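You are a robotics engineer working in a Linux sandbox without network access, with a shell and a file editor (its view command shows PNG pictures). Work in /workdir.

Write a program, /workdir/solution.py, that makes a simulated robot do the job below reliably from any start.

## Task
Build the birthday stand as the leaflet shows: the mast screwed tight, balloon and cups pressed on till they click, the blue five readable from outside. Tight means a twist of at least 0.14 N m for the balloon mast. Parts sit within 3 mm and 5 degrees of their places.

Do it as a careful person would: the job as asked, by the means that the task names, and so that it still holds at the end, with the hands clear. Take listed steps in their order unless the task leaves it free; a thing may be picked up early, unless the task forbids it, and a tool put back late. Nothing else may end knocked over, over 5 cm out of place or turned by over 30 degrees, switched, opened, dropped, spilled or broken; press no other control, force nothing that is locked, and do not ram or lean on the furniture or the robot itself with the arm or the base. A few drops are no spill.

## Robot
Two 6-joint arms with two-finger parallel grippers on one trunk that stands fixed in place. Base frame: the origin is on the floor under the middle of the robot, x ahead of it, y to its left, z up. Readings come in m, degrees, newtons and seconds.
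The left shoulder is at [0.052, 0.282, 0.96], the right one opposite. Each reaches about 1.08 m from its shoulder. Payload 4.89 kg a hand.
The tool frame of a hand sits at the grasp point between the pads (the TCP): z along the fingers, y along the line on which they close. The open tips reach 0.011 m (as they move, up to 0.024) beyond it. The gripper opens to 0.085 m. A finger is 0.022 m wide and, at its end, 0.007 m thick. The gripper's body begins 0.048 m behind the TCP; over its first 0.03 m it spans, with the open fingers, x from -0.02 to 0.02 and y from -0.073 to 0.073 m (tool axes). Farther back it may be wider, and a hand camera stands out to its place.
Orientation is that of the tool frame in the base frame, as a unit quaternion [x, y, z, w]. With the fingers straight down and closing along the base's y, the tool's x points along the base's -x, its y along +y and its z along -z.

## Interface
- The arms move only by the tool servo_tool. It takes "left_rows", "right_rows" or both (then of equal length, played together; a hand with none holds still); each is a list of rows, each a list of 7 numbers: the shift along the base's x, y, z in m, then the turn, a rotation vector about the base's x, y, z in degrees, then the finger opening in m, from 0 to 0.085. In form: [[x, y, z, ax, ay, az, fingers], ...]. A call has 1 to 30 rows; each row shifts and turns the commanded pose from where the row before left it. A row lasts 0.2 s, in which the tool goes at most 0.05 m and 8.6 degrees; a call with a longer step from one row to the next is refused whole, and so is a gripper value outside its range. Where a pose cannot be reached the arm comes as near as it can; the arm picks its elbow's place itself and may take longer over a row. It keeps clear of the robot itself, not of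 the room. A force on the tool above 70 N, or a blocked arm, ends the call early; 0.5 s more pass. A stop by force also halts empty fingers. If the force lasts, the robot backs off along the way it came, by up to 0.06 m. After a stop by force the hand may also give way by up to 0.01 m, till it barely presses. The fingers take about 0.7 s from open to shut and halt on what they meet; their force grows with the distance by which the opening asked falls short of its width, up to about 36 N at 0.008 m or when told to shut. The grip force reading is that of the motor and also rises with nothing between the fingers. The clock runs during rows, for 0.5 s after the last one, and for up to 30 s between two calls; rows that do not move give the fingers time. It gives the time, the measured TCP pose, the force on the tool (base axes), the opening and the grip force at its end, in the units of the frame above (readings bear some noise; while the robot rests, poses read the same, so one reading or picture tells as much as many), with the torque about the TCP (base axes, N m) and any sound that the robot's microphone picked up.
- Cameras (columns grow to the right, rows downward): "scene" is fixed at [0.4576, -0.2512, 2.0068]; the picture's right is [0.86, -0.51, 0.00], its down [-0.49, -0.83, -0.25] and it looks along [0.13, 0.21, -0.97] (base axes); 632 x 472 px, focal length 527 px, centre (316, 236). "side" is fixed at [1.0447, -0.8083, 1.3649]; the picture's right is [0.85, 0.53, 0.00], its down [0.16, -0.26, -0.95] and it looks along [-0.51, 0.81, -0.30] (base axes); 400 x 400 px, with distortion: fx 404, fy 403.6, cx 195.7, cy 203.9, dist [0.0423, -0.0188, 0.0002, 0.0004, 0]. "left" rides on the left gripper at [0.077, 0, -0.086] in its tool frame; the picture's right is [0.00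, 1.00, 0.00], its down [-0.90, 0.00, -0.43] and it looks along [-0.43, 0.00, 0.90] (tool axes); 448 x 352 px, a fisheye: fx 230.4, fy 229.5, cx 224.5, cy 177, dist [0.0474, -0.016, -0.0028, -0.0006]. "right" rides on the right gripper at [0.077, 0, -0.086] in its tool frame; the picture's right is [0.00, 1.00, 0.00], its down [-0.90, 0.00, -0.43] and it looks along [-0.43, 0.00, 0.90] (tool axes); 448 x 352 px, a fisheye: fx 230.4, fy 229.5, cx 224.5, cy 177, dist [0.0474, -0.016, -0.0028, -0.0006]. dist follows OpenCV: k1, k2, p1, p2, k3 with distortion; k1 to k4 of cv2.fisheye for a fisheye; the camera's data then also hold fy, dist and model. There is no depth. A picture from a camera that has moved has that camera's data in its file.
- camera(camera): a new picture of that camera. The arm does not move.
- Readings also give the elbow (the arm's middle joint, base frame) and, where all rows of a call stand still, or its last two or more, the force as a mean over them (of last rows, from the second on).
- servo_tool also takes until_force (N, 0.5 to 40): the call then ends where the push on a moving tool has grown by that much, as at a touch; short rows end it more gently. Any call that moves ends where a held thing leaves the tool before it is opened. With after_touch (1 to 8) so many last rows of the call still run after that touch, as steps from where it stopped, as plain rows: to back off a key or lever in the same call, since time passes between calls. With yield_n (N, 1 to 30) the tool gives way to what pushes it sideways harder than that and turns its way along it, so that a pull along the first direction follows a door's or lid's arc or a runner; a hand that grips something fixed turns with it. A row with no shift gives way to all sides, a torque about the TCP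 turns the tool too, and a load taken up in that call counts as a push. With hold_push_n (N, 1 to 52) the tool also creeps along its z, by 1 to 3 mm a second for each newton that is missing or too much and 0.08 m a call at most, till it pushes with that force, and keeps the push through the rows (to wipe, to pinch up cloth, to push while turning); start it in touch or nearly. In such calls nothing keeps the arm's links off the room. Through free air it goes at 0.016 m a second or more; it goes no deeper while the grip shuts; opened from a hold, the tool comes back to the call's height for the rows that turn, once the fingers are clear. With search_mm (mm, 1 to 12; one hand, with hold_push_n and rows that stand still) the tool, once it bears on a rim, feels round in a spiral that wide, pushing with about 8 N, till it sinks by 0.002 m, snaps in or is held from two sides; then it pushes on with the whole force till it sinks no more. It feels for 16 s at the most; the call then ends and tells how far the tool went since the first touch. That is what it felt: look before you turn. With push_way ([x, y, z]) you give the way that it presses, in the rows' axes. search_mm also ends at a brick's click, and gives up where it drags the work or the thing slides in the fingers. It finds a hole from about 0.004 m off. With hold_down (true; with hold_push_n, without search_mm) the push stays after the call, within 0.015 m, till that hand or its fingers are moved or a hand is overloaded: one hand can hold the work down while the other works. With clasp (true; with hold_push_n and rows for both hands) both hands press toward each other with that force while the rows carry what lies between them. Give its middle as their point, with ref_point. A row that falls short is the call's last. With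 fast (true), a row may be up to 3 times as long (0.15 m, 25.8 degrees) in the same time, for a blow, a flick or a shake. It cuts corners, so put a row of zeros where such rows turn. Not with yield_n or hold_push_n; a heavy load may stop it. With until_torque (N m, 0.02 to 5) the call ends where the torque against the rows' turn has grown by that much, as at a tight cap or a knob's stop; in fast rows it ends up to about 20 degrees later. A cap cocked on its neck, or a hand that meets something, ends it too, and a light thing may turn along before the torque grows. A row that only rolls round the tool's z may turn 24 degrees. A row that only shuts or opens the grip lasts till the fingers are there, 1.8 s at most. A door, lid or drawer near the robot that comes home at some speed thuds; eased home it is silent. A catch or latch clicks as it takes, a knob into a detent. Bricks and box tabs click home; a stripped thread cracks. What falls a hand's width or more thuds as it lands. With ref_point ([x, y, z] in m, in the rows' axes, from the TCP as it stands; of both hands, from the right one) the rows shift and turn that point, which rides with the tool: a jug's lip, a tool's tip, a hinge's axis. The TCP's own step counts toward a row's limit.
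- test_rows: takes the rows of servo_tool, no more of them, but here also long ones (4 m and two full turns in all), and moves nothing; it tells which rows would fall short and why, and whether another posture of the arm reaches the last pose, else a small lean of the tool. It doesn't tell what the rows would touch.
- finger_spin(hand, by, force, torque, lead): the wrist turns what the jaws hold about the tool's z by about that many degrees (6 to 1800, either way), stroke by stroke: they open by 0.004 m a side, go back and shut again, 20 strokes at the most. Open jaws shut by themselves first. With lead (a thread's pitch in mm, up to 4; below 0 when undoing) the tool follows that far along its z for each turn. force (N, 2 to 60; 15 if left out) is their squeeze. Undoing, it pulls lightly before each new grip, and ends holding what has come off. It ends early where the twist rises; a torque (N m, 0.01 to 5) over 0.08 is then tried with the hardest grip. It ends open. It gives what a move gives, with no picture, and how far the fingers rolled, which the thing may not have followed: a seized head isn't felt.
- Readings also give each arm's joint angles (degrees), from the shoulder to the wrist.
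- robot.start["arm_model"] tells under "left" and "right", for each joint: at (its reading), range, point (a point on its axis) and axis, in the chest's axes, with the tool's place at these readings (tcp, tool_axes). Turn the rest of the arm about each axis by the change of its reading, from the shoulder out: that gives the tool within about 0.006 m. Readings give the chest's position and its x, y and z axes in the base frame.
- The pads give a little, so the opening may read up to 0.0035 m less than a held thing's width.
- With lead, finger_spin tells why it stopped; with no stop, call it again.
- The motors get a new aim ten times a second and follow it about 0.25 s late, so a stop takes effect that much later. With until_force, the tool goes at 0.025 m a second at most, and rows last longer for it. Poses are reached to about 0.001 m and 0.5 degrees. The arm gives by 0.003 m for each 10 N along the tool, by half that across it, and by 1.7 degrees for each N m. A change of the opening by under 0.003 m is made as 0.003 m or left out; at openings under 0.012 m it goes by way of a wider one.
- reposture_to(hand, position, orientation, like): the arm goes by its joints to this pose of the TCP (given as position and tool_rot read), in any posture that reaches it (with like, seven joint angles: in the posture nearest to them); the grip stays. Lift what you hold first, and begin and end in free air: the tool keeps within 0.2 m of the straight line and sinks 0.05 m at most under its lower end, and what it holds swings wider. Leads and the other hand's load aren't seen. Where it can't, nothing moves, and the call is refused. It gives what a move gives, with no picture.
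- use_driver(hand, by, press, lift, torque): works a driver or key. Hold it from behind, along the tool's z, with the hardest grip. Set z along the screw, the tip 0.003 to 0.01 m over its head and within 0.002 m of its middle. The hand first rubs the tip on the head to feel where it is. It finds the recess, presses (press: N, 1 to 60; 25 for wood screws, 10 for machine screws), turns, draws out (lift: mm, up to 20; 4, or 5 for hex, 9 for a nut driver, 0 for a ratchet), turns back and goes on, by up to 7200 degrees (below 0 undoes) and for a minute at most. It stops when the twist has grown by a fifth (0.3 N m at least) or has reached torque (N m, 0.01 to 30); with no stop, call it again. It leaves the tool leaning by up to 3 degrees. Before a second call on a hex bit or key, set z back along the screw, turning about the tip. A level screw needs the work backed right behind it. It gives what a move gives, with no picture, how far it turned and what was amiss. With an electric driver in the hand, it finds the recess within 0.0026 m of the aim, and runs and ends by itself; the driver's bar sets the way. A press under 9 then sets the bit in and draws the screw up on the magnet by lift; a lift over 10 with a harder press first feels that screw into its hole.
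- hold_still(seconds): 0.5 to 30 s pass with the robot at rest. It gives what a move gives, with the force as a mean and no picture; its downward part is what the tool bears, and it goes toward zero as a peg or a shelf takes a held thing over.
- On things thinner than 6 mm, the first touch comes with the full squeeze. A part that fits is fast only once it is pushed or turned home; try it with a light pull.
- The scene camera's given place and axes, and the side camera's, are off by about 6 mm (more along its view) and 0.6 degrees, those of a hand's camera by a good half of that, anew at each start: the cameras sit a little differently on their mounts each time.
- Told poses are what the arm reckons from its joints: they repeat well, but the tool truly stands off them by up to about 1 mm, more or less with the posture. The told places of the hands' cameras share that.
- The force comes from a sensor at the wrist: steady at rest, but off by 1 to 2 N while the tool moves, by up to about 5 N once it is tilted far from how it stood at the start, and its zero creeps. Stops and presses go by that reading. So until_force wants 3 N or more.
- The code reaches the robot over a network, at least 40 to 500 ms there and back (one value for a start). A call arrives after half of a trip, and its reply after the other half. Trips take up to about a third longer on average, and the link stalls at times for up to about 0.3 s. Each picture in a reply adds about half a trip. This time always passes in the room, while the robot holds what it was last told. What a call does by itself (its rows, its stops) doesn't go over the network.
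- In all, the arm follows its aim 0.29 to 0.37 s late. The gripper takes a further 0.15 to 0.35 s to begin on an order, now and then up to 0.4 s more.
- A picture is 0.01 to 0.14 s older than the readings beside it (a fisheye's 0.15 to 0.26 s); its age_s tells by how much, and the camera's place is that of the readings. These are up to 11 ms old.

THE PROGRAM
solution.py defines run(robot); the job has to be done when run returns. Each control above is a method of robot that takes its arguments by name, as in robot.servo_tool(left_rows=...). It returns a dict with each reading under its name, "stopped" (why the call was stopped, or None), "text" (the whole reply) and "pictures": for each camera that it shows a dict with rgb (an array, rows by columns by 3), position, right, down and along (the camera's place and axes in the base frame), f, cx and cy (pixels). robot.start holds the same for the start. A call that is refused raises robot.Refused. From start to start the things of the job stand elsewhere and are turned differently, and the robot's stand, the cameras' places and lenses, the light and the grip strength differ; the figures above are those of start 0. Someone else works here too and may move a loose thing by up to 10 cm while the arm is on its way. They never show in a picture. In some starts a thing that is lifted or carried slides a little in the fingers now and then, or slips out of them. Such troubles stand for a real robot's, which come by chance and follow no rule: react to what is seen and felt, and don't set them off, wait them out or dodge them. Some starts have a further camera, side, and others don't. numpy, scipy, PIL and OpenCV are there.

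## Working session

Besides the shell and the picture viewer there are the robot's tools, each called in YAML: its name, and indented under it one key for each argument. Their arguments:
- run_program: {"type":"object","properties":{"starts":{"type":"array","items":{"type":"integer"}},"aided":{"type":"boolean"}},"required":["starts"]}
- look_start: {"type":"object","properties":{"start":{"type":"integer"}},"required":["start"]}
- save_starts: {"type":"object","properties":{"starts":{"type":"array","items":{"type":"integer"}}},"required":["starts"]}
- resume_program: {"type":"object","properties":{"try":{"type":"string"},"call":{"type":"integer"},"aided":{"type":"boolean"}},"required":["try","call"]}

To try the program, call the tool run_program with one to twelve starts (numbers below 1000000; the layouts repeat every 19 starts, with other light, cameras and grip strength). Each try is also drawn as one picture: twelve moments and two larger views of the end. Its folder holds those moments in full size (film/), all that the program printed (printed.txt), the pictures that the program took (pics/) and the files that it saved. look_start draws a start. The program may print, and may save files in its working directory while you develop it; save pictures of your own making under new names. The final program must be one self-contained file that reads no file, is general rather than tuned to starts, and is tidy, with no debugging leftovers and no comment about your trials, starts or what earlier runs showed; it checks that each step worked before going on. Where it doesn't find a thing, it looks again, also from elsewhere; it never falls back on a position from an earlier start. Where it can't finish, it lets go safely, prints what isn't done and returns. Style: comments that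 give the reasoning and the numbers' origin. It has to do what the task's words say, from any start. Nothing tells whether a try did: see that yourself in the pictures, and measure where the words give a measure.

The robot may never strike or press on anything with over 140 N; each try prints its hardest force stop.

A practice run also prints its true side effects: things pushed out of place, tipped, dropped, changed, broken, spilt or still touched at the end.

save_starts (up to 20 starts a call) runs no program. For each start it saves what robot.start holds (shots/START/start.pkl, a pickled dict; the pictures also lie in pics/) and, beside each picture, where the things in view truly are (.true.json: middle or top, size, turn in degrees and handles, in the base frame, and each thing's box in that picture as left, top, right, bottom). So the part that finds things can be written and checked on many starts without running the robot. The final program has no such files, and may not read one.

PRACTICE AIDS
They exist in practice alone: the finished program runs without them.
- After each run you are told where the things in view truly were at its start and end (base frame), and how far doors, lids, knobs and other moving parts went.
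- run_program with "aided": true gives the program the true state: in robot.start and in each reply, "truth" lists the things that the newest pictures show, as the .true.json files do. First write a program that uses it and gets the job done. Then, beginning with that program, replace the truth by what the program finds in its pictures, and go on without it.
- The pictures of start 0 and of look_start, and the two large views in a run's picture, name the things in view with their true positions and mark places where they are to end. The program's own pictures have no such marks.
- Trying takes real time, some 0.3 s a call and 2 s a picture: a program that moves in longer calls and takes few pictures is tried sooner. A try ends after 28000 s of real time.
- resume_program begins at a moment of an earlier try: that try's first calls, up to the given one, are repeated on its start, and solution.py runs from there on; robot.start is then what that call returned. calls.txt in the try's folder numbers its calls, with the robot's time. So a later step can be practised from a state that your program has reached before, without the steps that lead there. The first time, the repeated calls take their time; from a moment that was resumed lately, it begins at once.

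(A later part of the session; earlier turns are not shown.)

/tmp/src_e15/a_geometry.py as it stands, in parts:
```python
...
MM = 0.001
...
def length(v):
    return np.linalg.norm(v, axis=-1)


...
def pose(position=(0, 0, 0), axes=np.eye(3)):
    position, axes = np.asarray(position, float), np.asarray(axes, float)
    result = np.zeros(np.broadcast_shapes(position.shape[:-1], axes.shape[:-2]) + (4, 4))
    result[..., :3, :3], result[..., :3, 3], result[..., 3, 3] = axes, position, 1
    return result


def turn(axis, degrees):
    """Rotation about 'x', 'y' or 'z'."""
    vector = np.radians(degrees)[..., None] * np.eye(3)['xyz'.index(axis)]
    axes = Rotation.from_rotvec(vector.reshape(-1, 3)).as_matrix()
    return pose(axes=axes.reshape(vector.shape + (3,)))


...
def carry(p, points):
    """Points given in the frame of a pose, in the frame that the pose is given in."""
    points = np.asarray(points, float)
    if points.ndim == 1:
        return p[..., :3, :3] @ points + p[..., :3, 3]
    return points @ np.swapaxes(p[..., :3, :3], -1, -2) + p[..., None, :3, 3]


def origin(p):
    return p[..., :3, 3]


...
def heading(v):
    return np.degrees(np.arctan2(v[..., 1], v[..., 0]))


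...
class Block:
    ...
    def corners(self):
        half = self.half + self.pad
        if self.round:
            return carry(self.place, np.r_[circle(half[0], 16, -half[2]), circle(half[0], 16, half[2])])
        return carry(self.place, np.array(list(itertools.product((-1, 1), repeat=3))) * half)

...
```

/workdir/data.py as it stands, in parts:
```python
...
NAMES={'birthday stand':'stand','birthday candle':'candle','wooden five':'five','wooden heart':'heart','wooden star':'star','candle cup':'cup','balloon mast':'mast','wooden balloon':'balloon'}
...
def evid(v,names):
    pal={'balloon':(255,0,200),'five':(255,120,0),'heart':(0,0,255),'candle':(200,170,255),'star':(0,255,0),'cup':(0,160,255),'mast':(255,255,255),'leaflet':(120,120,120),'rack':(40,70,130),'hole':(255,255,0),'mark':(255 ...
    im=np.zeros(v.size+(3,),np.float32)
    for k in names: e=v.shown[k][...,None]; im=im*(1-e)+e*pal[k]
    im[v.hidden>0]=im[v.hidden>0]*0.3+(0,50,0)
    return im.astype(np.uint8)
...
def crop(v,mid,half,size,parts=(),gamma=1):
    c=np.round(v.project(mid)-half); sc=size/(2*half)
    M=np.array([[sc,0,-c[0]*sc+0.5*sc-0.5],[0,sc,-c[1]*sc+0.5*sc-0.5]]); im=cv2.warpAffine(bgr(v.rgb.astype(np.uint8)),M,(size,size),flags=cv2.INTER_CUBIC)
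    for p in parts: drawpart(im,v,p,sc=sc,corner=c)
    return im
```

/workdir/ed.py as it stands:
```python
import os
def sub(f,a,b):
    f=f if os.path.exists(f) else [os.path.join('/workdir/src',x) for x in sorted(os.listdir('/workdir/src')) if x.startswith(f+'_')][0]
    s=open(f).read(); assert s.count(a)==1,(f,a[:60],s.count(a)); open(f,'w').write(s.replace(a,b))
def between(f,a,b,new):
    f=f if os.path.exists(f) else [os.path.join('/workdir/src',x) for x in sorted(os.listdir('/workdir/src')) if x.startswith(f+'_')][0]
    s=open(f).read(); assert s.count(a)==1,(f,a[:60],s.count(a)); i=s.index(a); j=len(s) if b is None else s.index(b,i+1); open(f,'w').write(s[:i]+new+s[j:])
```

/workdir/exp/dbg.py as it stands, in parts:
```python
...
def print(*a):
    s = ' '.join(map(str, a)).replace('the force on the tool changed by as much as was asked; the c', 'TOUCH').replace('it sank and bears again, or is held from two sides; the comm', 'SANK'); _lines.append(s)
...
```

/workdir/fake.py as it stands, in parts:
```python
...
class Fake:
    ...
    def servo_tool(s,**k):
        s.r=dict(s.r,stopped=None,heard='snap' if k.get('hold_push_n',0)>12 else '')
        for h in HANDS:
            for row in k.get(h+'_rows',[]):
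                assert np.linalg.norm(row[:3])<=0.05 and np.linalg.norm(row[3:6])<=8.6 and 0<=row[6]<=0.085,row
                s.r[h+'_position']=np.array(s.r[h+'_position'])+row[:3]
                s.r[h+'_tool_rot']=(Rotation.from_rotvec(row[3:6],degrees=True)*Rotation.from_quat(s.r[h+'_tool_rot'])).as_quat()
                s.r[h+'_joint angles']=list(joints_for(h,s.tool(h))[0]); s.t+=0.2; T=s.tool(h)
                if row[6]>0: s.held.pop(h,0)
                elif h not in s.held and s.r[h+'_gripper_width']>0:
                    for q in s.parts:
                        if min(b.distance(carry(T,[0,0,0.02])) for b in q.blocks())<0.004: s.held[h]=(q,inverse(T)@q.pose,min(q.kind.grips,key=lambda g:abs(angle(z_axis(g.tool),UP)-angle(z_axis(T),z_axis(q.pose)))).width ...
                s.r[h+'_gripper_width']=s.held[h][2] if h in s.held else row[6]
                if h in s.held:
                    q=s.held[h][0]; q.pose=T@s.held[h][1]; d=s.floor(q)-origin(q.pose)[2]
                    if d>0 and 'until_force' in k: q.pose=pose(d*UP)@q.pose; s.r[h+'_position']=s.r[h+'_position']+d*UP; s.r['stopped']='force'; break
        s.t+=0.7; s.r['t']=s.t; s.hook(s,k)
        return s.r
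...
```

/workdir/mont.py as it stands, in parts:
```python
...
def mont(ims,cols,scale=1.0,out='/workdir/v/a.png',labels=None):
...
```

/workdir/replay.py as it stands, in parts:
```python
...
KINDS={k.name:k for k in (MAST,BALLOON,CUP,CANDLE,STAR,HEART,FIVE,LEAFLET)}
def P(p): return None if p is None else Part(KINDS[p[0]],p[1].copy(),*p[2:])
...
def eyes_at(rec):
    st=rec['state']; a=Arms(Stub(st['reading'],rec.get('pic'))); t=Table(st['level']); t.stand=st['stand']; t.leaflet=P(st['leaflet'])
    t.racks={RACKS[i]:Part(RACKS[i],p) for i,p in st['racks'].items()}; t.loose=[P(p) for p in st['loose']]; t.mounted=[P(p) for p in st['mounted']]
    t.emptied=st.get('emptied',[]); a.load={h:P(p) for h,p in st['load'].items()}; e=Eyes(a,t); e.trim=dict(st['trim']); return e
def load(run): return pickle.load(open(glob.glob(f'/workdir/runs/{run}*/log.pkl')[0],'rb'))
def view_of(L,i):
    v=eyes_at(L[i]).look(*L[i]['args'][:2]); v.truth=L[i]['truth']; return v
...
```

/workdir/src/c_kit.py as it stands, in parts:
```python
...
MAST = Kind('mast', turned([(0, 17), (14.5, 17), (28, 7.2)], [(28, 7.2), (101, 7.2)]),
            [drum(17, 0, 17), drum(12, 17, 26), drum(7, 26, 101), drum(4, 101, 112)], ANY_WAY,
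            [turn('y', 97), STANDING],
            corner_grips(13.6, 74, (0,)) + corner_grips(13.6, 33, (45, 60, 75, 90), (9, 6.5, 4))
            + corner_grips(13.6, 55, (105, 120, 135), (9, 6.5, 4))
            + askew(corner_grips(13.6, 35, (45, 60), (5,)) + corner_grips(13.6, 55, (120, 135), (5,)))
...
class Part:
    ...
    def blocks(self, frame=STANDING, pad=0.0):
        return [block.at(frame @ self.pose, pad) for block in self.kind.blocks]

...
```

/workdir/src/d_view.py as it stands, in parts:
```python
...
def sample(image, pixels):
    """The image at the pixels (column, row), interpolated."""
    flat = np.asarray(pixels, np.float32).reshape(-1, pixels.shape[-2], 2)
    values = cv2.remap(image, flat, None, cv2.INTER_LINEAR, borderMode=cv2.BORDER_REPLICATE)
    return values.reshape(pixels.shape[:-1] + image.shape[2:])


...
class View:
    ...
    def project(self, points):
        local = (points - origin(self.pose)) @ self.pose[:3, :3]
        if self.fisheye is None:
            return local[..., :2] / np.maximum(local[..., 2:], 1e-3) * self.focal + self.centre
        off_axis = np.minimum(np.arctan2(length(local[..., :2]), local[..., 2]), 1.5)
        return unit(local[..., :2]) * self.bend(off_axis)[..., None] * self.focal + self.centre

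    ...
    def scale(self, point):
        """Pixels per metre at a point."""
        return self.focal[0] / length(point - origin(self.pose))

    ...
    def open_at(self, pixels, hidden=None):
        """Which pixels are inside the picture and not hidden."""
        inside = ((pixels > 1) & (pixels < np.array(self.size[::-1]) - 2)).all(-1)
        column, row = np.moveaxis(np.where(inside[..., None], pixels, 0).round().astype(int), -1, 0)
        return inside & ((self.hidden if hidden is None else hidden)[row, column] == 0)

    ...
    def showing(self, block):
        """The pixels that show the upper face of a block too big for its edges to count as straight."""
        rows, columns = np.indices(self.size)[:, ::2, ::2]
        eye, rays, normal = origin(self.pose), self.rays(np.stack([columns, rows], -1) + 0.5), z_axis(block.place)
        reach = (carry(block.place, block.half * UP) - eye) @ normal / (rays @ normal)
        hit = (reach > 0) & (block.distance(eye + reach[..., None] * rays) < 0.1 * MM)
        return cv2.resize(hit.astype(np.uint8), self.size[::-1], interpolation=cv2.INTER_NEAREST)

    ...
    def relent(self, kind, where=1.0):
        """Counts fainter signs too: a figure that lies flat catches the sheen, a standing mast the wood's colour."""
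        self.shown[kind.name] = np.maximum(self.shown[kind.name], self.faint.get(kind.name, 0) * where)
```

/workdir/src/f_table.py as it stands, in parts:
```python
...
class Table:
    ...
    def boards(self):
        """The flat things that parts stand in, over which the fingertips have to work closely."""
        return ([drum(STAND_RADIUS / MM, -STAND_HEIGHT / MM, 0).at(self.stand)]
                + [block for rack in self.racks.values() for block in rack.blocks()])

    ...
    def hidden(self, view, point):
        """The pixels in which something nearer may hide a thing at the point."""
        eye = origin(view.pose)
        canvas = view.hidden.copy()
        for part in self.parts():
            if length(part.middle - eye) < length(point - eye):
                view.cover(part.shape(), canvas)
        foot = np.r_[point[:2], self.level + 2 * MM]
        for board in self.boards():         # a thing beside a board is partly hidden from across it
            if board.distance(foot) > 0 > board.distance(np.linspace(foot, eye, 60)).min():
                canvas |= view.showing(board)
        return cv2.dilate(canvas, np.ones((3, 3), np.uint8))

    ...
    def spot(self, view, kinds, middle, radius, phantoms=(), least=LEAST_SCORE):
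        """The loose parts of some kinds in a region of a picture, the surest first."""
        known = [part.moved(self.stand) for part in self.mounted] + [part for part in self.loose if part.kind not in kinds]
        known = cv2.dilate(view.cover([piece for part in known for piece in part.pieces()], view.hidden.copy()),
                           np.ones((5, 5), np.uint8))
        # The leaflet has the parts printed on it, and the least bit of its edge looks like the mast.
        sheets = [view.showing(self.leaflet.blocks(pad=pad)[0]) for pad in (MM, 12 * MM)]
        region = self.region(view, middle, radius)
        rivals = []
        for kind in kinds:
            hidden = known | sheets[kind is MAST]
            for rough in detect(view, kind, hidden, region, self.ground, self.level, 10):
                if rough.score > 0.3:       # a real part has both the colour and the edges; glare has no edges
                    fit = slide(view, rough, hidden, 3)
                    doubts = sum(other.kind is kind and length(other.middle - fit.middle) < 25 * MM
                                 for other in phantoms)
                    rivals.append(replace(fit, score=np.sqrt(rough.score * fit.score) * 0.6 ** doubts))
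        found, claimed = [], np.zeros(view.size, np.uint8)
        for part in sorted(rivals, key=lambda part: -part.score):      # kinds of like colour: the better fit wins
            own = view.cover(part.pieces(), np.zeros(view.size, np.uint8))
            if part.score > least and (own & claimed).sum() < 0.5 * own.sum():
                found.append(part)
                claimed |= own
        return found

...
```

```bash
cd /workdir && python3 - <<'EOF'
from ed import *
sub('f',"""        foot = np.r_[point[:2], self.level + 2 * MM]
        for board in self.boards():         # a thing beside a board is partly hidden from across it
""","""        for board in self.boards():         # a thing beside a board is partly hidden from across it
            foot = np.r_[point[:2], board.corners()[:, 2].min() + 2 * MM]
""")
EOF
sed -n 66,112p runs/027_start62/dbg.txt | sed -e "s/'//g; s/hold_push_n/push/; s/until_force/uf/; s/  */ /g" | cut -c1-170
```

```text
 #366 seen_home True err [ 0.3 -1.5 0.7] tilt 0.0/0 yaw -153/-56.0 stand [ 0.7 -1.1] 0.4
MOUNTED cup felt True
#371 t820 survey cup85 cup82 sta80 hea83 fiv77 can76 can74 can72 can71 can71 2 stand [ 0.7 -1.1] 0.4
 #375 confirm cup 0.76 err [0.3 0.6 1.7] tilt 0.0/0 yaw -0/143.0
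 #380 locate 0.75 err [0.4 1.4 1.2] tilt 0.2/0 yaw 0/143.0
 #383 t846 l {uf: 6} p[0.6964 0.2999 1.0138] F[0.4, -0.1, 0.2] w0.0388 
 #394 in left moved [ 0.8 -0.2 1.6] 0.3 err [0.1 0.4 2.7] tilt 0.2/1 yaw -126/2.0
 #394 aimed tilt 1 stand [-0.1 0.5] -0.0
 #397 t871 l {uf: 4} p[0.6021 0.0381 1.0389] F[-0.1, -0.2, 0.5] w0.0196 TOUCH 
 #398 t873 l {push: 8} p[0.6018 0.0377 1.0359] F[-1.7, -0.5, 3.9] w0.0196 
 #400 t882 l {push: 8, search_mm: 3.5} p[0.6017 0.0392 1.0304] F[-0.6, 0.8, 1.3] w0.0196 SANK 
 #401 t884 l {push: 30} p[0.602 0.0395 1.0274] F[-2.8, 2.5, 26.2] w0.0196 
 #410 seen_home True err [-0.5 -0.4 -4.3] tilt 0.0/5 yaw -81/3.0 stand [0.3 0.4] 0.2
 bearing 0.2
 #417 t913 l {uf: 4} p[0.6004 0.0366 1.0426] F[1.0, 0.0, 1.7] w0.0 TOUCH 
 #418 t914 l {push: 42} p[0.6006 0.0351 1.0366] F[0.7, 0.4, 1.0] w0.0 snap the force on the tool passed its limit at 70 N (the readings 
 #419 t916 l {push: 52} p[0.6004 0.035 1.0361] F[-4.0, 3.6, 46.9] w0.0 
 #423 PRESSED cup off 2.7
Trying again: the cup is not home.
#426 t925 survey cup90 cup82 sta77 hea83 fiv78 can76 can76 can73 can71 can70 2 stand [0.3 0.4] 0.2
 #430 confirm cup 0.65 err [-8.3 9.7 15.7] tilt 0.0/0 yaw -0/3.0
 #435 locate 0.63 err [0.6 0.5 1.5] tilt 5.7/0 yaw -1/3.0
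 #438 t949 l {uf: 6} p[0.5983 0.0351 1.0263] F[0.2, 0.6, 0.6] w0.0392 
 #442 t958 l {} p[0.5909 0.0242 1.0727] F[0.6, 0.3, -0.2] w0.0188 pop 
 #447 in left moved [-3.6 0. 2.8] 3.4 err [2.2 2.2 3.7] tilt 3.1/20 yaw -126/-123.0
 #457 in left moved [-1. -0.3 -1.1] 9.2 err [0.8 1. 3.1] tilt 9.4/17 yaw -136/-133.0
Trying again: no clear way to place the cup.
 #466 in left moved [-2.3 -0. 0.8] 7.1 err [-0.6 0.4 3.3] tilt 6.9/7 yaw 13/16.0
Trying again: no clear way to place the cup.
 #473 t1038 l {uf: 4} p[ 0.8492 -0.004 1.0123] F[-0.1, -0.2, 0.3] w0.0188 TOUCH 
Trying again: the cup has to be taken anew.
#478 t1046 survey cup86 cup82 sta76 hea84 fiv79 can76 can76 can76 can73 can69 2 stand [-0.1 0.8] 0.6
 #483 confirm cup 0.80 err [-0.3 0.6 1.7] tilt 0.0/0 yaw -0/118.0
 #489 locate 0.71 err [-1. 1.1 2.3] tilt 0.2/0 yaw 1/118.0
 #492 t1076 l {uf: 6} p[0.5224 0.2922 1.0152] F[0.5, 0.4, 0.5] w0.0396 
 #502 in left moved [-0.9 0.1 0.1] 0.0 err [0.7 0.4 1.9] tilt 0.2/0 yaw 133/145.0
 #502 aimed tilt 0 stand [0.5 0.7] 0.6
 #505 t1098 l {uf: 4} p[0.5685 0.0439 1.0371] F[0.1, 0.1, 1.5] w0.0192 TOUCH 
 #506 t1100 l {push: 8} p[0.5685 0.0441 1.0336] F[1.5, -0.7, 2.9] w0.0192 
 #508 t1103 l {push: 30} p[0.5685 0.0435 1.0255] F[-2.4, 1.8, 18.2] w0.0192 snap 
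 #517 seen_home True err [0.4 0.3 0.7] tilt 0.0/0 yaw -92/144.0 stand [0.4 0.9] 0.5
MOUNTED cup felt True
#521 t1121 survey cup85 sta78 hea83 fiv78 can78 can76 can71 can71 can69 2 stand [0.4 0.9] 0.5
 #525 confirm cup 0.79 err [ 1.9 -0.5 0.7] tilt 0.0/0 yaw -0/-60.0
 #531 locate 0.60 err [ 1.9 -0.3 0.9] tilt 0.1/0 yaw -0/-60.0
 #534 t1149 r {uf: 6} p[ 0.8511 -0.0145 1.0163] F[-0.7, -0.3, 0.6] w0.0388 
 #545 in right moved [-1.9 0.5 1.5] 0.4 err [-0.7 0.2 2.9] tilt 0.8/0 yaw 25/-47.0
```

```bash
cd /workdir && sed -n 78,106p runs/027_start67/dbg.txt | sed -e "s/'//g; s/hold_push_n/push/; s/until_force/uf/; s/  */ /g" | cut -c1-170; echo; sed -n 5,44p runs/027_start63/dbg.txt | sed -e "s/'//g; s/hold_push_n/push/; s/until_force/uf/; s/  */ /g" | cut -c1-150
```

```text
 #418 aimed tilt 2 stand [ 2.6 -1.7] -0.2
 #421 t998 l {uf: 4} p[ 0.5572 -0.0277 1.0403] F[0.2, 0.6, 0.2] w0.0196 TOUCH 
 #422 t999 l {push: 8} p[ 0.5572 -0.0278 1.0401] F[-0.4, 1.1, 8.0] w0.0196 
 #424 t1011 l {push: 8, search_mm: 3.5} p[ 0.5571 -0.0231 1.035 ] F[-4.5, 2.0, 1.8] w0.0188 SANK 
 #425 t1012 l {uf: 4} p[ 0.5577 -0.0243 1.0352] F[-2.7, 1.0, 0.6] w0.0188 TOUCH 
 #426 t1014 l {push: 30} p[ 0.5576 -0.0238 1.0326] F[-5.0, 4.3, 26.1] w0.0188 
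 #435 seen_home False err [-0.5 -4.7 -9.1] tilt 0.0/26 yaw -91/153.0 stand [ 2.5 -0.6] -0.2
 bearing -0.3
 #442 t1040 l {uf: 4} p[ 0.5556 -0.0271 1.0491] F[-0.1, 1.1, 0.8] w0.0 TOUCH 
 #443 t1042 l {push: 42} p[ 0.5563 -0.0268 1.0467] F[-0.3, 2.9, 36.4] w0.0 
 #448 t1047 l {push: 52} p[ 0.5565 -0.0277 1.0467] F[0.0, 0.4, 41.9] w0.0 
 #452 PRESSED cup off 8.8
Trying again: the cup is not home.
#455 t1055 survey cup84 cup80 sta58 hea72 fiv84 can81 can79 can77 can76 can73 1 stand [ 2.5 -0.6] -0.2
 #460 confirm cup 0.57 err [-4.2 7.5 5.9] tilt 0.0/37 yaw 0/150.0
 #465 locate 0.69 err [ 0.2 -0. -0.2] tilt 36.8/37 yaw 87/150.0
 #470 locate 0.73 err [ 0.2 -0. -0.2] tilt 36.6/37 yaw 87/150.0
 #473 t1088 l {uf: 6} p[ 0.5577 -0.0108 1.0353] F[0.4, 0.7, -0.4] w0.0392 
 #484 in left moved [-1.6 0.2 0.4] 0.5 err [-0.2 -1.1 0.2] tilt 0.6/2 yaw 74/-176.0
 #484 aimed tilt 31 stand [-0.3 -1.3] -0.1
 #487 t1107 l {uf: 4} p[ 0.5511 -0.0368 1.0394] F[-0.8, 1.3, 1.0] w0.0188 TOUCH 
 #488 t1108 l {push: 8} p[ 0.5512 -0.0368 1.036 ] F[-1.0, 3.7, 5.0] w0.0188 
 #490 t1111 l {push: 30} p[ 0.5503 -0.0368 1.0256] F[-1.7, 2.9, 16.8] w0.0188 snap 
 #501 seen_home True err [-0.8 -1.7 -0.1] tilt 0.0/0 yaw -91/-176.0 stand [ 0.2 -1.4] -0.1
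MOUNTED cup felt True
#505 t1168 survey cup80 sta59 hea72 fiv84 can80 can79 can77 can76 can73 1 stand [ 0.2 -1.4] -0.1
 #510 confirm cup 0.73 err [-0.8 -0.2 0.9] tilt 0.0/0 yaw -0/-173.0
 #515 locate 0.73 err [-1.3 -0.2 1.2] tilt 0.1/0 yaw -1/-173.0
 #518 t1194 r {uf: 6} p[0.4689 0.2193 1.0135] F[-0.8, 0.4, 0.0] w0.0396 

#64 t118 survey mas87 bal88 cup88 cup87 cup82 cup79 cup79 sta70 hea69 fiv80 can72 can72 can69 can67 can66 2 stand [1.1 0.9] 0.1
 #68 confirm mast 0.39 err [5. 5.5 2.3] tilt 97.0/97 yaw -42/68.0
 #74 locate 0.59 err [0.1 0.3 2.7] tilt 96.8/97 yaw -40/68.0
 #77 t149 r {uf: 6} p[ 0.9127 -0.0324 1.0063] F[-0.5, -0.9, -0.6] w0.0236 
 #81 t156 r {} p[ 0.7287 -0.0286 1.0899] F[-0.4, -0.7, -0.7] w0.0 the held thing left the tool; the commanded pose is now the 
Trying again: the right arm was stopped on its way: stopped in row 8 (right hand): the held thing left the tool; the commanded pose is now the measure
#85 t162 survey mas39 bal89 cup88 cup87 cup81 cup79 cup79 sta69 hea72 fiv80 can73 can73 can70 can70 can66 2 stand [1.1 0.9] 0.1
Trying again: the mast is not where it was seen.
#93 t183 survey bal87 cup88 cup86 cup81 cup78 cup76 sta68 hea73 fiv79 can72 can71 can71 can67 can66 2 stand [1.1 0.9] 0.1
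Trying again: the mast is not where it was seen.
#116 t255 survey bal88 cup89 cup86 cup82 cup81 cup78 sta68 hea73 fiv80 can73 can73 can72 can67 can66 2 stand [1.1 0.9] 0.1
Trying again: the mast is not where it was seen.
#139 t316 survey bal88 cup89 cup86 cup81 cup79 cup77 sta68 hea72 fiv79 can72 can72 can70 can68 can65 2 stand [1.1 0.9] 0.1
Trying again: the mast is not where it was seen.
#162 t383 survey bal88 cup88 cup87 cup79 cup79 cup77 sta68 hea74 fiv81 can74 can71 can68 can67 can64 2 stand [1.1 0.9] 0.1
Trying again: the mast is not where it was seen.
#185 t449 survey bal88 cup88 cup87 cup80 cup80 cup76 sta69 hea72 fiv80 can74 can72 can68 can67 can67 2 stand [1.1 0.9] 0.1
Trying again: the mast is not where it was seen.
#212 t523 survey bal87 cup88 cup86 cup82 cup80 cup77 sta69 hea72 fiv80 can73 can71 can70 can67 can67 2 stand [1.1 0.9] 0.1
Trying again: the mast is not where it was seen.
#239 t598 survey bal88 cup88 cup87 cup80 cup79 cup76 sta70 hea72 fiv80 can72 can72 can70 can68 can66 2 stand [1.1 0.9] 0.1
Trying again: the mast is not where it was seen.
#262 t664 survey bal89 cup89 cup86 cup81 cup80 cup75 sta69 hea72 fiv81 can74 can70 can70 can68 can65 2 stand [1.1 0.9] 0.1
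Trying again: the mast is not where it was seen.
#286 t738 survey bal88 cup89 cup86 cup83 cup80 cup76 sta69 hea74 fiv80 can74 can73 can70 can67 can65 2 stand [1.1 0.9] 0.1
 #314 confirm mast 0.54 err [-366.7 -130.9 2.3] tilt 97.0/97 yaw -114/26.0
Trying again: the views of the mast disagree.
#328 t839 survey bal89 cup88 cup87 cup80 cup79 cup75 sta69 hea74 fiv80 can72 can71 can69 can65 can65 2 stand [1.1 0.9] 0.1
Trying again: the mast is not where it was seen.
#360 t930 survey bal89 cup88 cup86 cup82 cup77 cup75 sta69 hea72 fiv81 can74 can72 can69 can68 can66 2 stand [1.1 0.9] 0.1
 #396 confirm mast 0.23 err [ 22.3 -12.3 2.3] tilt 97.0/97 yaw 126/26.0
 #401 locate 0.68 err [ 1.2 -0.5 3. ] tilt 96.8/97 yaw -144/26.0
 #407 locate 0.68 err [ 1.1 -0.4 2.7] tilt 96.9/97 yaw -144/26.0
 #410 t1053 l {uf: 6} p[0.8261 0.0541 1.0038] F[1.2, -0.4, 1.4] w0.0232 
 #420 in left moved [0.5 0.2 1.1] 0.5 err [0.2 1.5 1. ] tilt 46.0/45 yaw -61/-43.0
 #423 t1078 r {uf: 6} p[ 0.6259 -0.0126 1.1246] F[-1.1, -1.1, -0.1] w0.0292 
 #434 in right moved [ 0.5 -1. 1.5] 0.9 err [1. 0.8 2. ] tilt 0.9/1 yaw -120/-137.0
 #434 aimed tilt 1 stand [0.4 1.5] -0.0
 #437 t1102 r {uf: 4} p[ 0.6349 -0.0291 1.0993] F[0.8, 0.3, -1.2] w0.0136 TOUCH 
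 #439 t1145 r {hand: right, by: 540, force: 15, torque: 0.2, lead: 1.25} p[ 0.6343 -0.0301 1.0974] F[0.6, 0.6, -1.4] w0.0212 540.0
```

```bash
cd /workdir && cat > /tmp/t35.py <<'EOF'
import sys,time; sys.path[:0]=['/workdir']
from replay import *
L=load('027_start63'); ims=[]
i=[i for i,r in enumerate(L) if r['what']=='look' and r['args'][0]=='scene' and r['n']>=80][0]
v=view_of(L,i); t=[t for t in v.truth if 'mast' in t['name']]; print(t); c=np.array(t[0]['centre'])
ims+=[crop(v,c,60,300)]; w=copy.copy(v); w.rgb=evid(v,['mast'])[...,::-1].astype(np.float32); ims+=[crop(w,c,60,300)]
k=0
for j,r in enumerate(L):
    if r['what']=='confirm' and r['n']>80 and r['n']<400: print(r['n'],P(r['args'][1][1]).middle,round(P(r['args'][1][1]).score,2))
    if r['what']=='look' and r['args'][0]!='scene' and 85<r['n']<400 and any('mast' in t['name'] for t in r['truth']) and k<4:
        v=view_of(L,j)
        if v.open_at(v.project(c[None]))[0] and length(origin(v.pose)-c)<0.4:
            k+=1; print('view',r['n'],r['args'][1]); ims+=[crop(v,c,90,300)]; w=copy.copy(v); w.rgb=evid(v,['mast'])[...,::-1].astype(np.float32); ims+=[crop(w,c,90,300)]
mont(ims,4,1)
EOF
python3 /tmp/t35.py
```

```text
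[{'name': 'balloon mast', 'centre': [0.827, 0.076, 0.982], 'size': [0.034, 0.034, 0.112], 'yaw': 26.0, 'tilt': 97, 'foot_top_z': [0.952, 1.012]}]
view 88 [0.822 0.064 0.985]
90 [0.822 0.064 0.985] 0.39
view 99 [ 0.836 -0.029  0.998]
view 103 [0.736 0.144 0.998]
view 107 [0.536 0.144 0.998]
113 [0.41  0.088 0.985] 0.47
136 [0.718 0.181 0.985] 0.42
159 [0.469 0.314 0.985] 0.5
182 [0.444 0.289 0.985] 0.5
209 [0.376 0.11  0.985] 0.6
236 [0.43  0.159 0.985] 0.54
259 [0.428 0.098 1.004] 0.45
282 [0.499 0.343 0.985] 0.51
314 [ 0.383 -0.073  0.985] 0.43
357 [ 0.382 -0.075  0.985] 0.53
396 [0.829 0.072 0.985] 0.43
```

View /workdir/v/a.png

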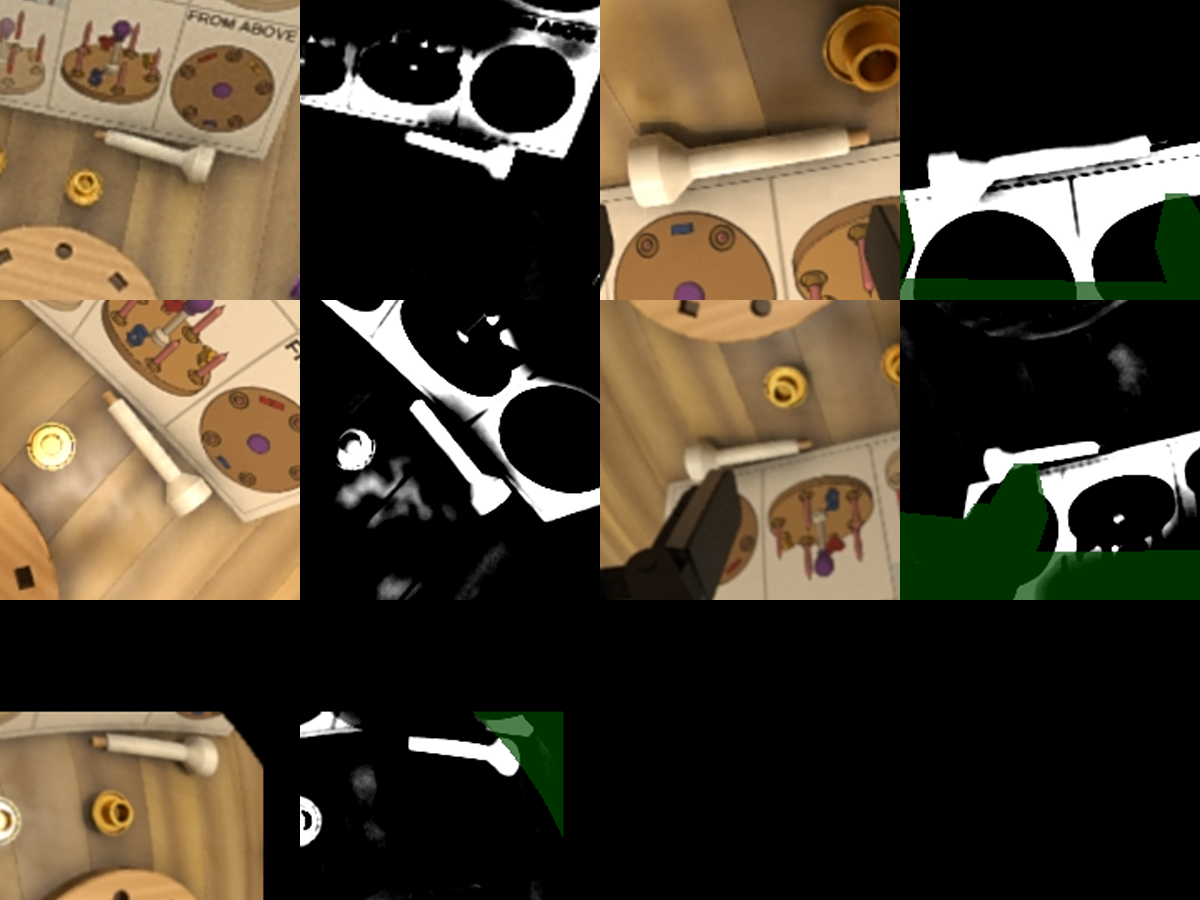

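```bash
cd /workdir && python3 - <<'EOF'
from ed import *
sub('f',"""        # The leaflet has the parts printed on it, and the least bit of its edge looks like the mast.
        sheets = [view.showing(self.leaflet.blocks(pad=pad)[0]) for pad in (MM, 12 * MM)]
        region = self.region(view, middle, radius)
        rivals = []
        for kind in kinds:
            hidden = known | sheets[kind is MAST]
""","""        # The leaflet has the parts printed on it, so it counts as hiding them. But then a strip of its
        # edge would pass for a half hidden mast, so for that it counts as plainly being something else.
        sheet, spared = (view.showing(block) for block in self.leaflet.blocks(pad=2 * MM))
        view = copy.copy(view)
        view.shown = view.shown | {'mast': view.shown['mast'] * ((sheet | spared) == 0)}
        region = self.region(view, middle, radius)
        rivals = []
        for kind in kinds:
            hidden = known if kind is MAST else known | sheet
""")
EOF
python3 --version
cat > /tmp/t36.py <<'EOF'
"""mast detections in all views of a run between calls"""
import sys,time; sys.path[:0]=['/workdir']
from replay import *
from multiprocessing import Pool
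L=load(sys.argv[1]); a,b=map(int,sys.argv[2:4]); K=KINDS[sys.argv[4] if len(sys.argv)>4 else 'mast']
def one(j):
    cv2.setNumThreads(1)
    r=L[j]; e=eyes_at(r); v=view_of(L,j); T=e.table; T.loose=[p for p in T.loose if p.kind is not K]; pt=r['args'][1]; rad=.55 if r['args'][0]=='scene' else .17
    t=[np.array(t['centre']) for t in v.truth if NAMES.get(t['name'])==K.name]
    f=T.spot(v,[K],pt,rad); v.relent(K); g=T.spot(v,[K],pt,rad)
    d=lambda p:'%.2f/e%.0f'%(p.score,min([length(p.middle-c)*1000 for c in t]+[999]))
    inview=any(v.open_at(v.project(c[None]))[0] and length((c-pt)[:2])<rad for c in t)
    return f"{r['n']}{r['args'][0][0]}{'*' if inview else ''} {[d(p) for p in f]} {[d(p) for p in g]}".replace("'","") if f or g or inview else None
J=[j for j,r in enumerate(L) if r['what']=='look' and a<=r['n']<=b and r['state']['leaflet']]
print('; '.join(x for x in Pool(2).map(one,J) if x), len(J))
EOF
python3 /tmp/t36.py 027_start63 60 410
```

```text
Python 3.13.15
60s* [0.90/e19] [0.71/e19, 0.45/e415]; 63s* [0.89/e9] [0.73/e9, 0.44/e409]; 66r* [] [0.57/e6]; 72r* [0.54/e4] [0.83/e6, 0.47/e219]; 84s* [0.55/e7] [0.58/e7, 0.46/e333, 0.43/e617]; 88r* [] []; 92s* [0.55/e7] [0.58/e7, 0.46/e334]; 99r* [0.68/e6] [0.65/e6]; 103l* [] []; 107l [] [0.57/e442, 0.54/e424]; 115s* [0.51/e6] [0.46/e336, 0.44/e616]; 122r* [0.68/e6] [0.66/e6]; 126l* [] []; 130l [] [0.58/e442]; 138s* [0.50/e7] [0.47/e335, 0.45/e6]; 145r* [0.67/e6] [0.64/e6]; 149l* [] []; 153l [] [0.50/e430]; 161s* [0.49/e7] [0.46/e335, 0.42/e617]; 168r* [0.69/e6] [0.66/e6]; 172l* [] []; 176l [] [0.50/e438]; 184s* [0.50/e7] [0.46/e333, 0.43/e6]; 191r* [0.69/e6] [0.65/e6]; 195l* [] []; 199l [] [0.56/e441, 0.48/e429]; 211s* [0.56/e7] [0.58/e7, 0.45/e331, 0.43/e617]; 218r* [0.68/e6] [0.65/e6]; 222l* [0.46/e8] []; 226l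 [] [0.57/e442]; 234r [] [0.45/e565]; 238s* [0.55/e7] [0.58/e7, 0.46/e334, 0.44/e616]; 245r* [0.70/e6] [0.67/e6]; 249l* [] []; 253l [] [0.56/e441]; 261s* [0.51/e7] [0.47/e5, 0.47/e334, 0.43/e617]; 267r* [0.66/e6] [0.62/e6]; 271l* [] []; 275l [] [0.51/e423]; 280r [0.42/e271] []; 285s* [0.49/e7] [0.44/e335, 0.43/e617]; 292r* [0.68/e6] [0.64/e6]; 296l* [] []; 300l [] [0.51/e439]; 308r [] [0.43/e469]; 327s* [0.56/e7] [0.57/e7, 0.45/e333, 0.42/e617]; 334r* [0.69/e6] [0.66/e6]; 339l* [] []; 343l [] [0.53/e425]; 351r [] [0.51/e470]; 359s* [0.55/e7] [0.58/e7, 0.46/e335, 0.43/e617]; 366r* [0.69/e6] [0.66/e6]; 370l* [] []; 374l [] [0.53/e442]; 382r [] [0.44/e471]; 390r [0.74/e5] [0.74/e5]; 394l* [] []; 399l* [0.56/e7] []; 405l* [] [] 86
```

```bash
cd /workdir && cat > /tmp/t37.py <<'EOF'
import re,glob,numpy as np
rows=[]
for f in sorted(glob.glob('/workdir/runs/0[2][0-9]*/dbg.txt')):
    L=open(f).read().split('\n'); kind=None
    for i,l in enumerate(L):
        m=re.search(r'confirm (\w+)',l)
        if m: kind=m.group(1)
        if 'aimed' in l and kind=='cup':
            z=[];opts=[]
            for k in L[i+1:i+8]:
                m=re.search(r"\{(.*)\} p\[(.*?)\] F\[(.*?)\] w([\d.]+)(.*)",k)
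                if not m: break
                opts.append(m.group(1)); z.append((float(m.group(2).split()[2]),'snap' in m.group(5),float(m.group(3).split(',')[2])))
            if len(z)>=3 and "'hold_push_n': 8" in opts[1]:
                rows.append((f[14:25],(z[0][0]-z[1][0])*1e3,(z[1][0]-z[-1][0])*1e3,z[1][2],any('search' in o for o in opts),any(s for _,s,_ in z)))
print(len(rows))
A=np.array([r[1:] for r in rows],float)
ok=(A[:,3]==0)&(A[:,4]==1)
print('ok',ok.sum(),'sink',np.percentile(A[ok,0],[0,5,25,50,100]),'rest',np.percentile(A[ok,1],[0,5,50,95,100]),'F',np.percentile(A[ok,2],[0,50,100]))
for r in rows:
    if r[4] or not r[5]: print(r[0],'sink %.1f rest %.1f F %.1f'%r[1:4],'search' if r[4] else '', 'snap' if r[5] else 'NO')
EOF
python3 /tmp/t37.py
```

```text
99
ok 61 sink [-0.4  1.2  2.3  3.4  6.4] rest [ 6.6  8.1  9.8 12.2 13.2] F [2.2 5.2 7. ]
021_start22 sink 0.2 rest 11.2 F 8.8 search NO
021_start22 sink 1.0 rest 11.4 F 5.6 search NO
021_start22 sink 0.4 rest 18.4 F 7.4 search snap
021_start24 sink 0.6 rest 15.5 F 7.0 search snap
025_start25 sink 2.9 rest 12.6 F 3.4 search snap
025_start25 sink 0.4 rest 2.6 F 6.3 search NO
025_start27 sink 3.4 rest 6.2 F 4.8 search NO
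025_start27 sink 0.1 rest 14.0 F 8.0 search snap
025_start27 sink 2.4 rest 10.9 F 2.9 search snap
025_start27 sink 1.1 rest -1.1 F 6.7 search NO
025_start27 sink 0.7 rest 0.9 F 7.7 search NO
025_start27 sink 0.3 rest 1.4 F 7.1 search NO
025_start27 sink 0.3 rest 1.7 F 6.8 search NO
025_start27 sink 0.5 rest 0.3 F 8.2  NO
025_start29 sink 0.1 rest 3.0 F 8.1 search NO
025_start29 sink 0.1 rest 0.0 F 6.6 search NO
025_start29 sink 0.0 rest 0.0 F 6.8 search NO
025_start29 sink 0.1 rest -0.1 F 8.7 search NO
025_start29 sink 0.0 rest 0.1 F 7.2 search NO
025_start29 sink 2.9 rest 11.7 F 3.7 search snap
025_start29 sink 0.1 rest 0.6 F 7.6 search NO
025_start29 sink 0.1 rest 0.3 F 7.5 search NO
025_start29 sink 0.1 rest -0.1 F 6.8 search NO
025_start29 sink 0.1 rest 0.0 F 8.3 search NO
025_start29 sink 0.1 rest 2.6 F 8.6  NO
027_start60 sink 2.8 rest 16.2 F 3.8 search NO
027_start61 sink 2.8 rest 14.7 F 3.6 search snap
027_start62 sink 2.8 rest 13.1 F 4.7 search snap
027_start62 sink 3.0 rest 8.5 F 3.9 search NO
027_start63 sink 0.2 rest 11.5 F 6.9 search NO
027_start64 sink 2.2 rest 13.9 F 4.6 search snap
027_start64 sink 2.5 rest 13.6 F 3.7 search snap
027_start64 sink 0.2 rest 16.0 F 9.1 search snap
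027_start65 sink 2.9 rest 11.8 F 4.2 search snap
027_start65 sink 2.5 rest 11.7 F 4.6 search snap
027_start65 sink 0.3 rest 14.2 F 7.0 search snap
027_start67 sink 0.6 rest 17.2 F 7.7 search snap
027_start67 sink 0.2 rest 7.5 F 8.0 search NO
```

```bash
cd /workdir && cat > /tmp/t38.py <<'EOF'
import sys,time; sys.path[:0]=['/workdir']
from replay import *
L=load(sys.argv[1]); ims=[]
for j,r in enumerate(L):
    if r['what']=='look' and str(r['n']) in sys.argv[2:]:
        e=eyes_at(r); v=view_of(L,j); T=e.table; c=np.array([t for t in v.truth if 'mast' in t['name']][0]['centre'])
        a,b=(v.showing(k) for k in T.leaflet.blocks(pad=2*MM)); w=copy.copy(v); w.rgb=np.dstack([a*120,b*120,v.shown['mast']*255]).astype(np.float32)
        h=80*v.scale(c)/1000
        ims+=[crop(v,c,h,300),crop(w,c,h,300)]; print(T.leaflet.pose[:3,3],T.level)
mont(ims,4,1)
EOF
python3 /tmp/t38.py 027_start63 84 88 103 405
```

```text
[0.763 0.153 0.972] 0.9718844801277328
[0.763 0.153 0.972] 0.9718844801277328
[0.763 0.153 0.972] 0.9718844801277328
[0.763 0.153 0.972] 0.9718844801277328
```

View /workdir/v/a.png

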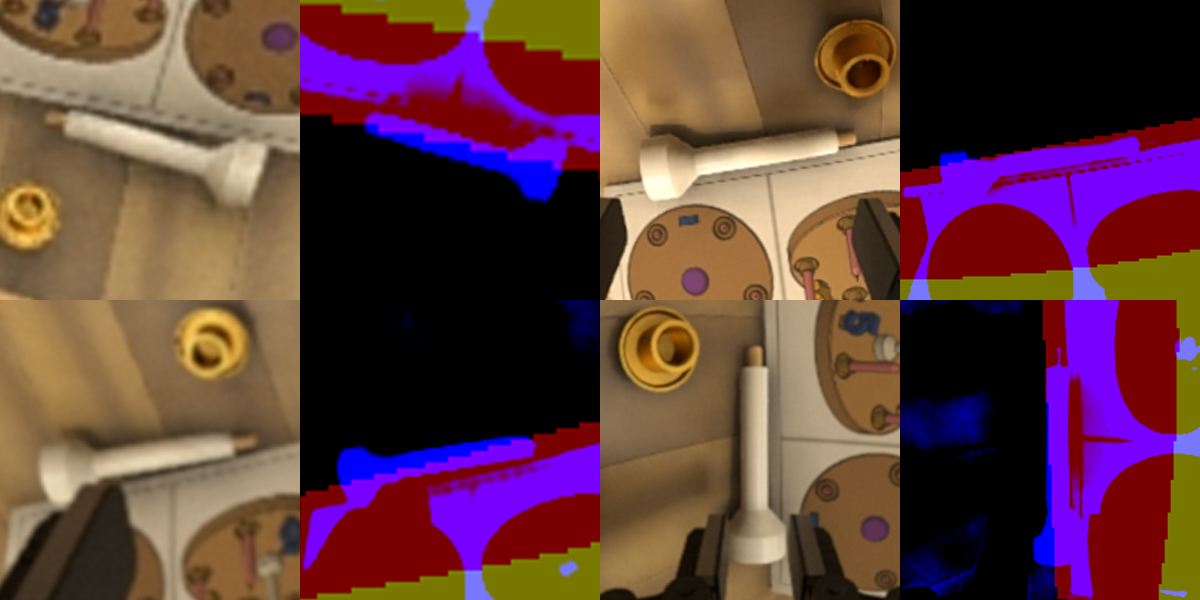

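```bash
cd /workdir && cat > /tmp/t39.py <<'EOF'
import sys,time; sys.path[:0]=['/workdir']
from replay import *
ims=[]
for run in sys.argv[1:]:
    L=load(run); J=[j for j,r in enumerate(L) if r['what']=='look' and r['args'][0]=='scene']; S=[r for r in L if r['what']=='confirm'][0]
    j=[j for j in J if L[j]['n']<S['n']][-1]; v=view_of(L,j); T=eyes_at(S).table; F=T.leaflet.pose@turn('x',60)
    xs,ys=np.meshgrid(np.arange(-240,240,1.2),np.arange(330,-30,-1.2)); P_=carry(F,np.stack([xs,ys,0*xs],-1)*MM)
    im=sample(v.rgb,v.project(P_))[...,::-1].astype(np.uint8).copy(); cv2.rectangle(im,(25,25),(375,275),(0,255,0),1); ims.append(im); print(run,T.level,T.leaflet.score,origin(T.leaflet.pose),heading(F[:3,0]))
mont(ims,3,1)
EOF
python3 /tmp/t39.py 027_start60 027_start61 027_start62 027_start63 027_start65 027_start66
```

```text
027_start60 0.9706203866221176 0.8100810574794215 [0.817 0.103 0.971] -45.57905051648762
027_start61 0.9707044879958198 0.7089300267113853 [0.773 0.118 0.971] -37.00597356350146
027_start62 0.9714610714958342 0.6818372429138451 [0.85  0.224 0.971] -45.75821304084716
027_start63 0.9718844801277328 0.6588114642230097 [0.763 0.153 0.972] -44.55328482864533
027_start65 0.9698599808515501 0.733461579848162 [0.842 0.09  0.97 ] -45.964136000117705
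027_start66 0.9703720884852743 0.8297150970844566 [0.804 0.086 0.97 ] -44.28424097885721
```

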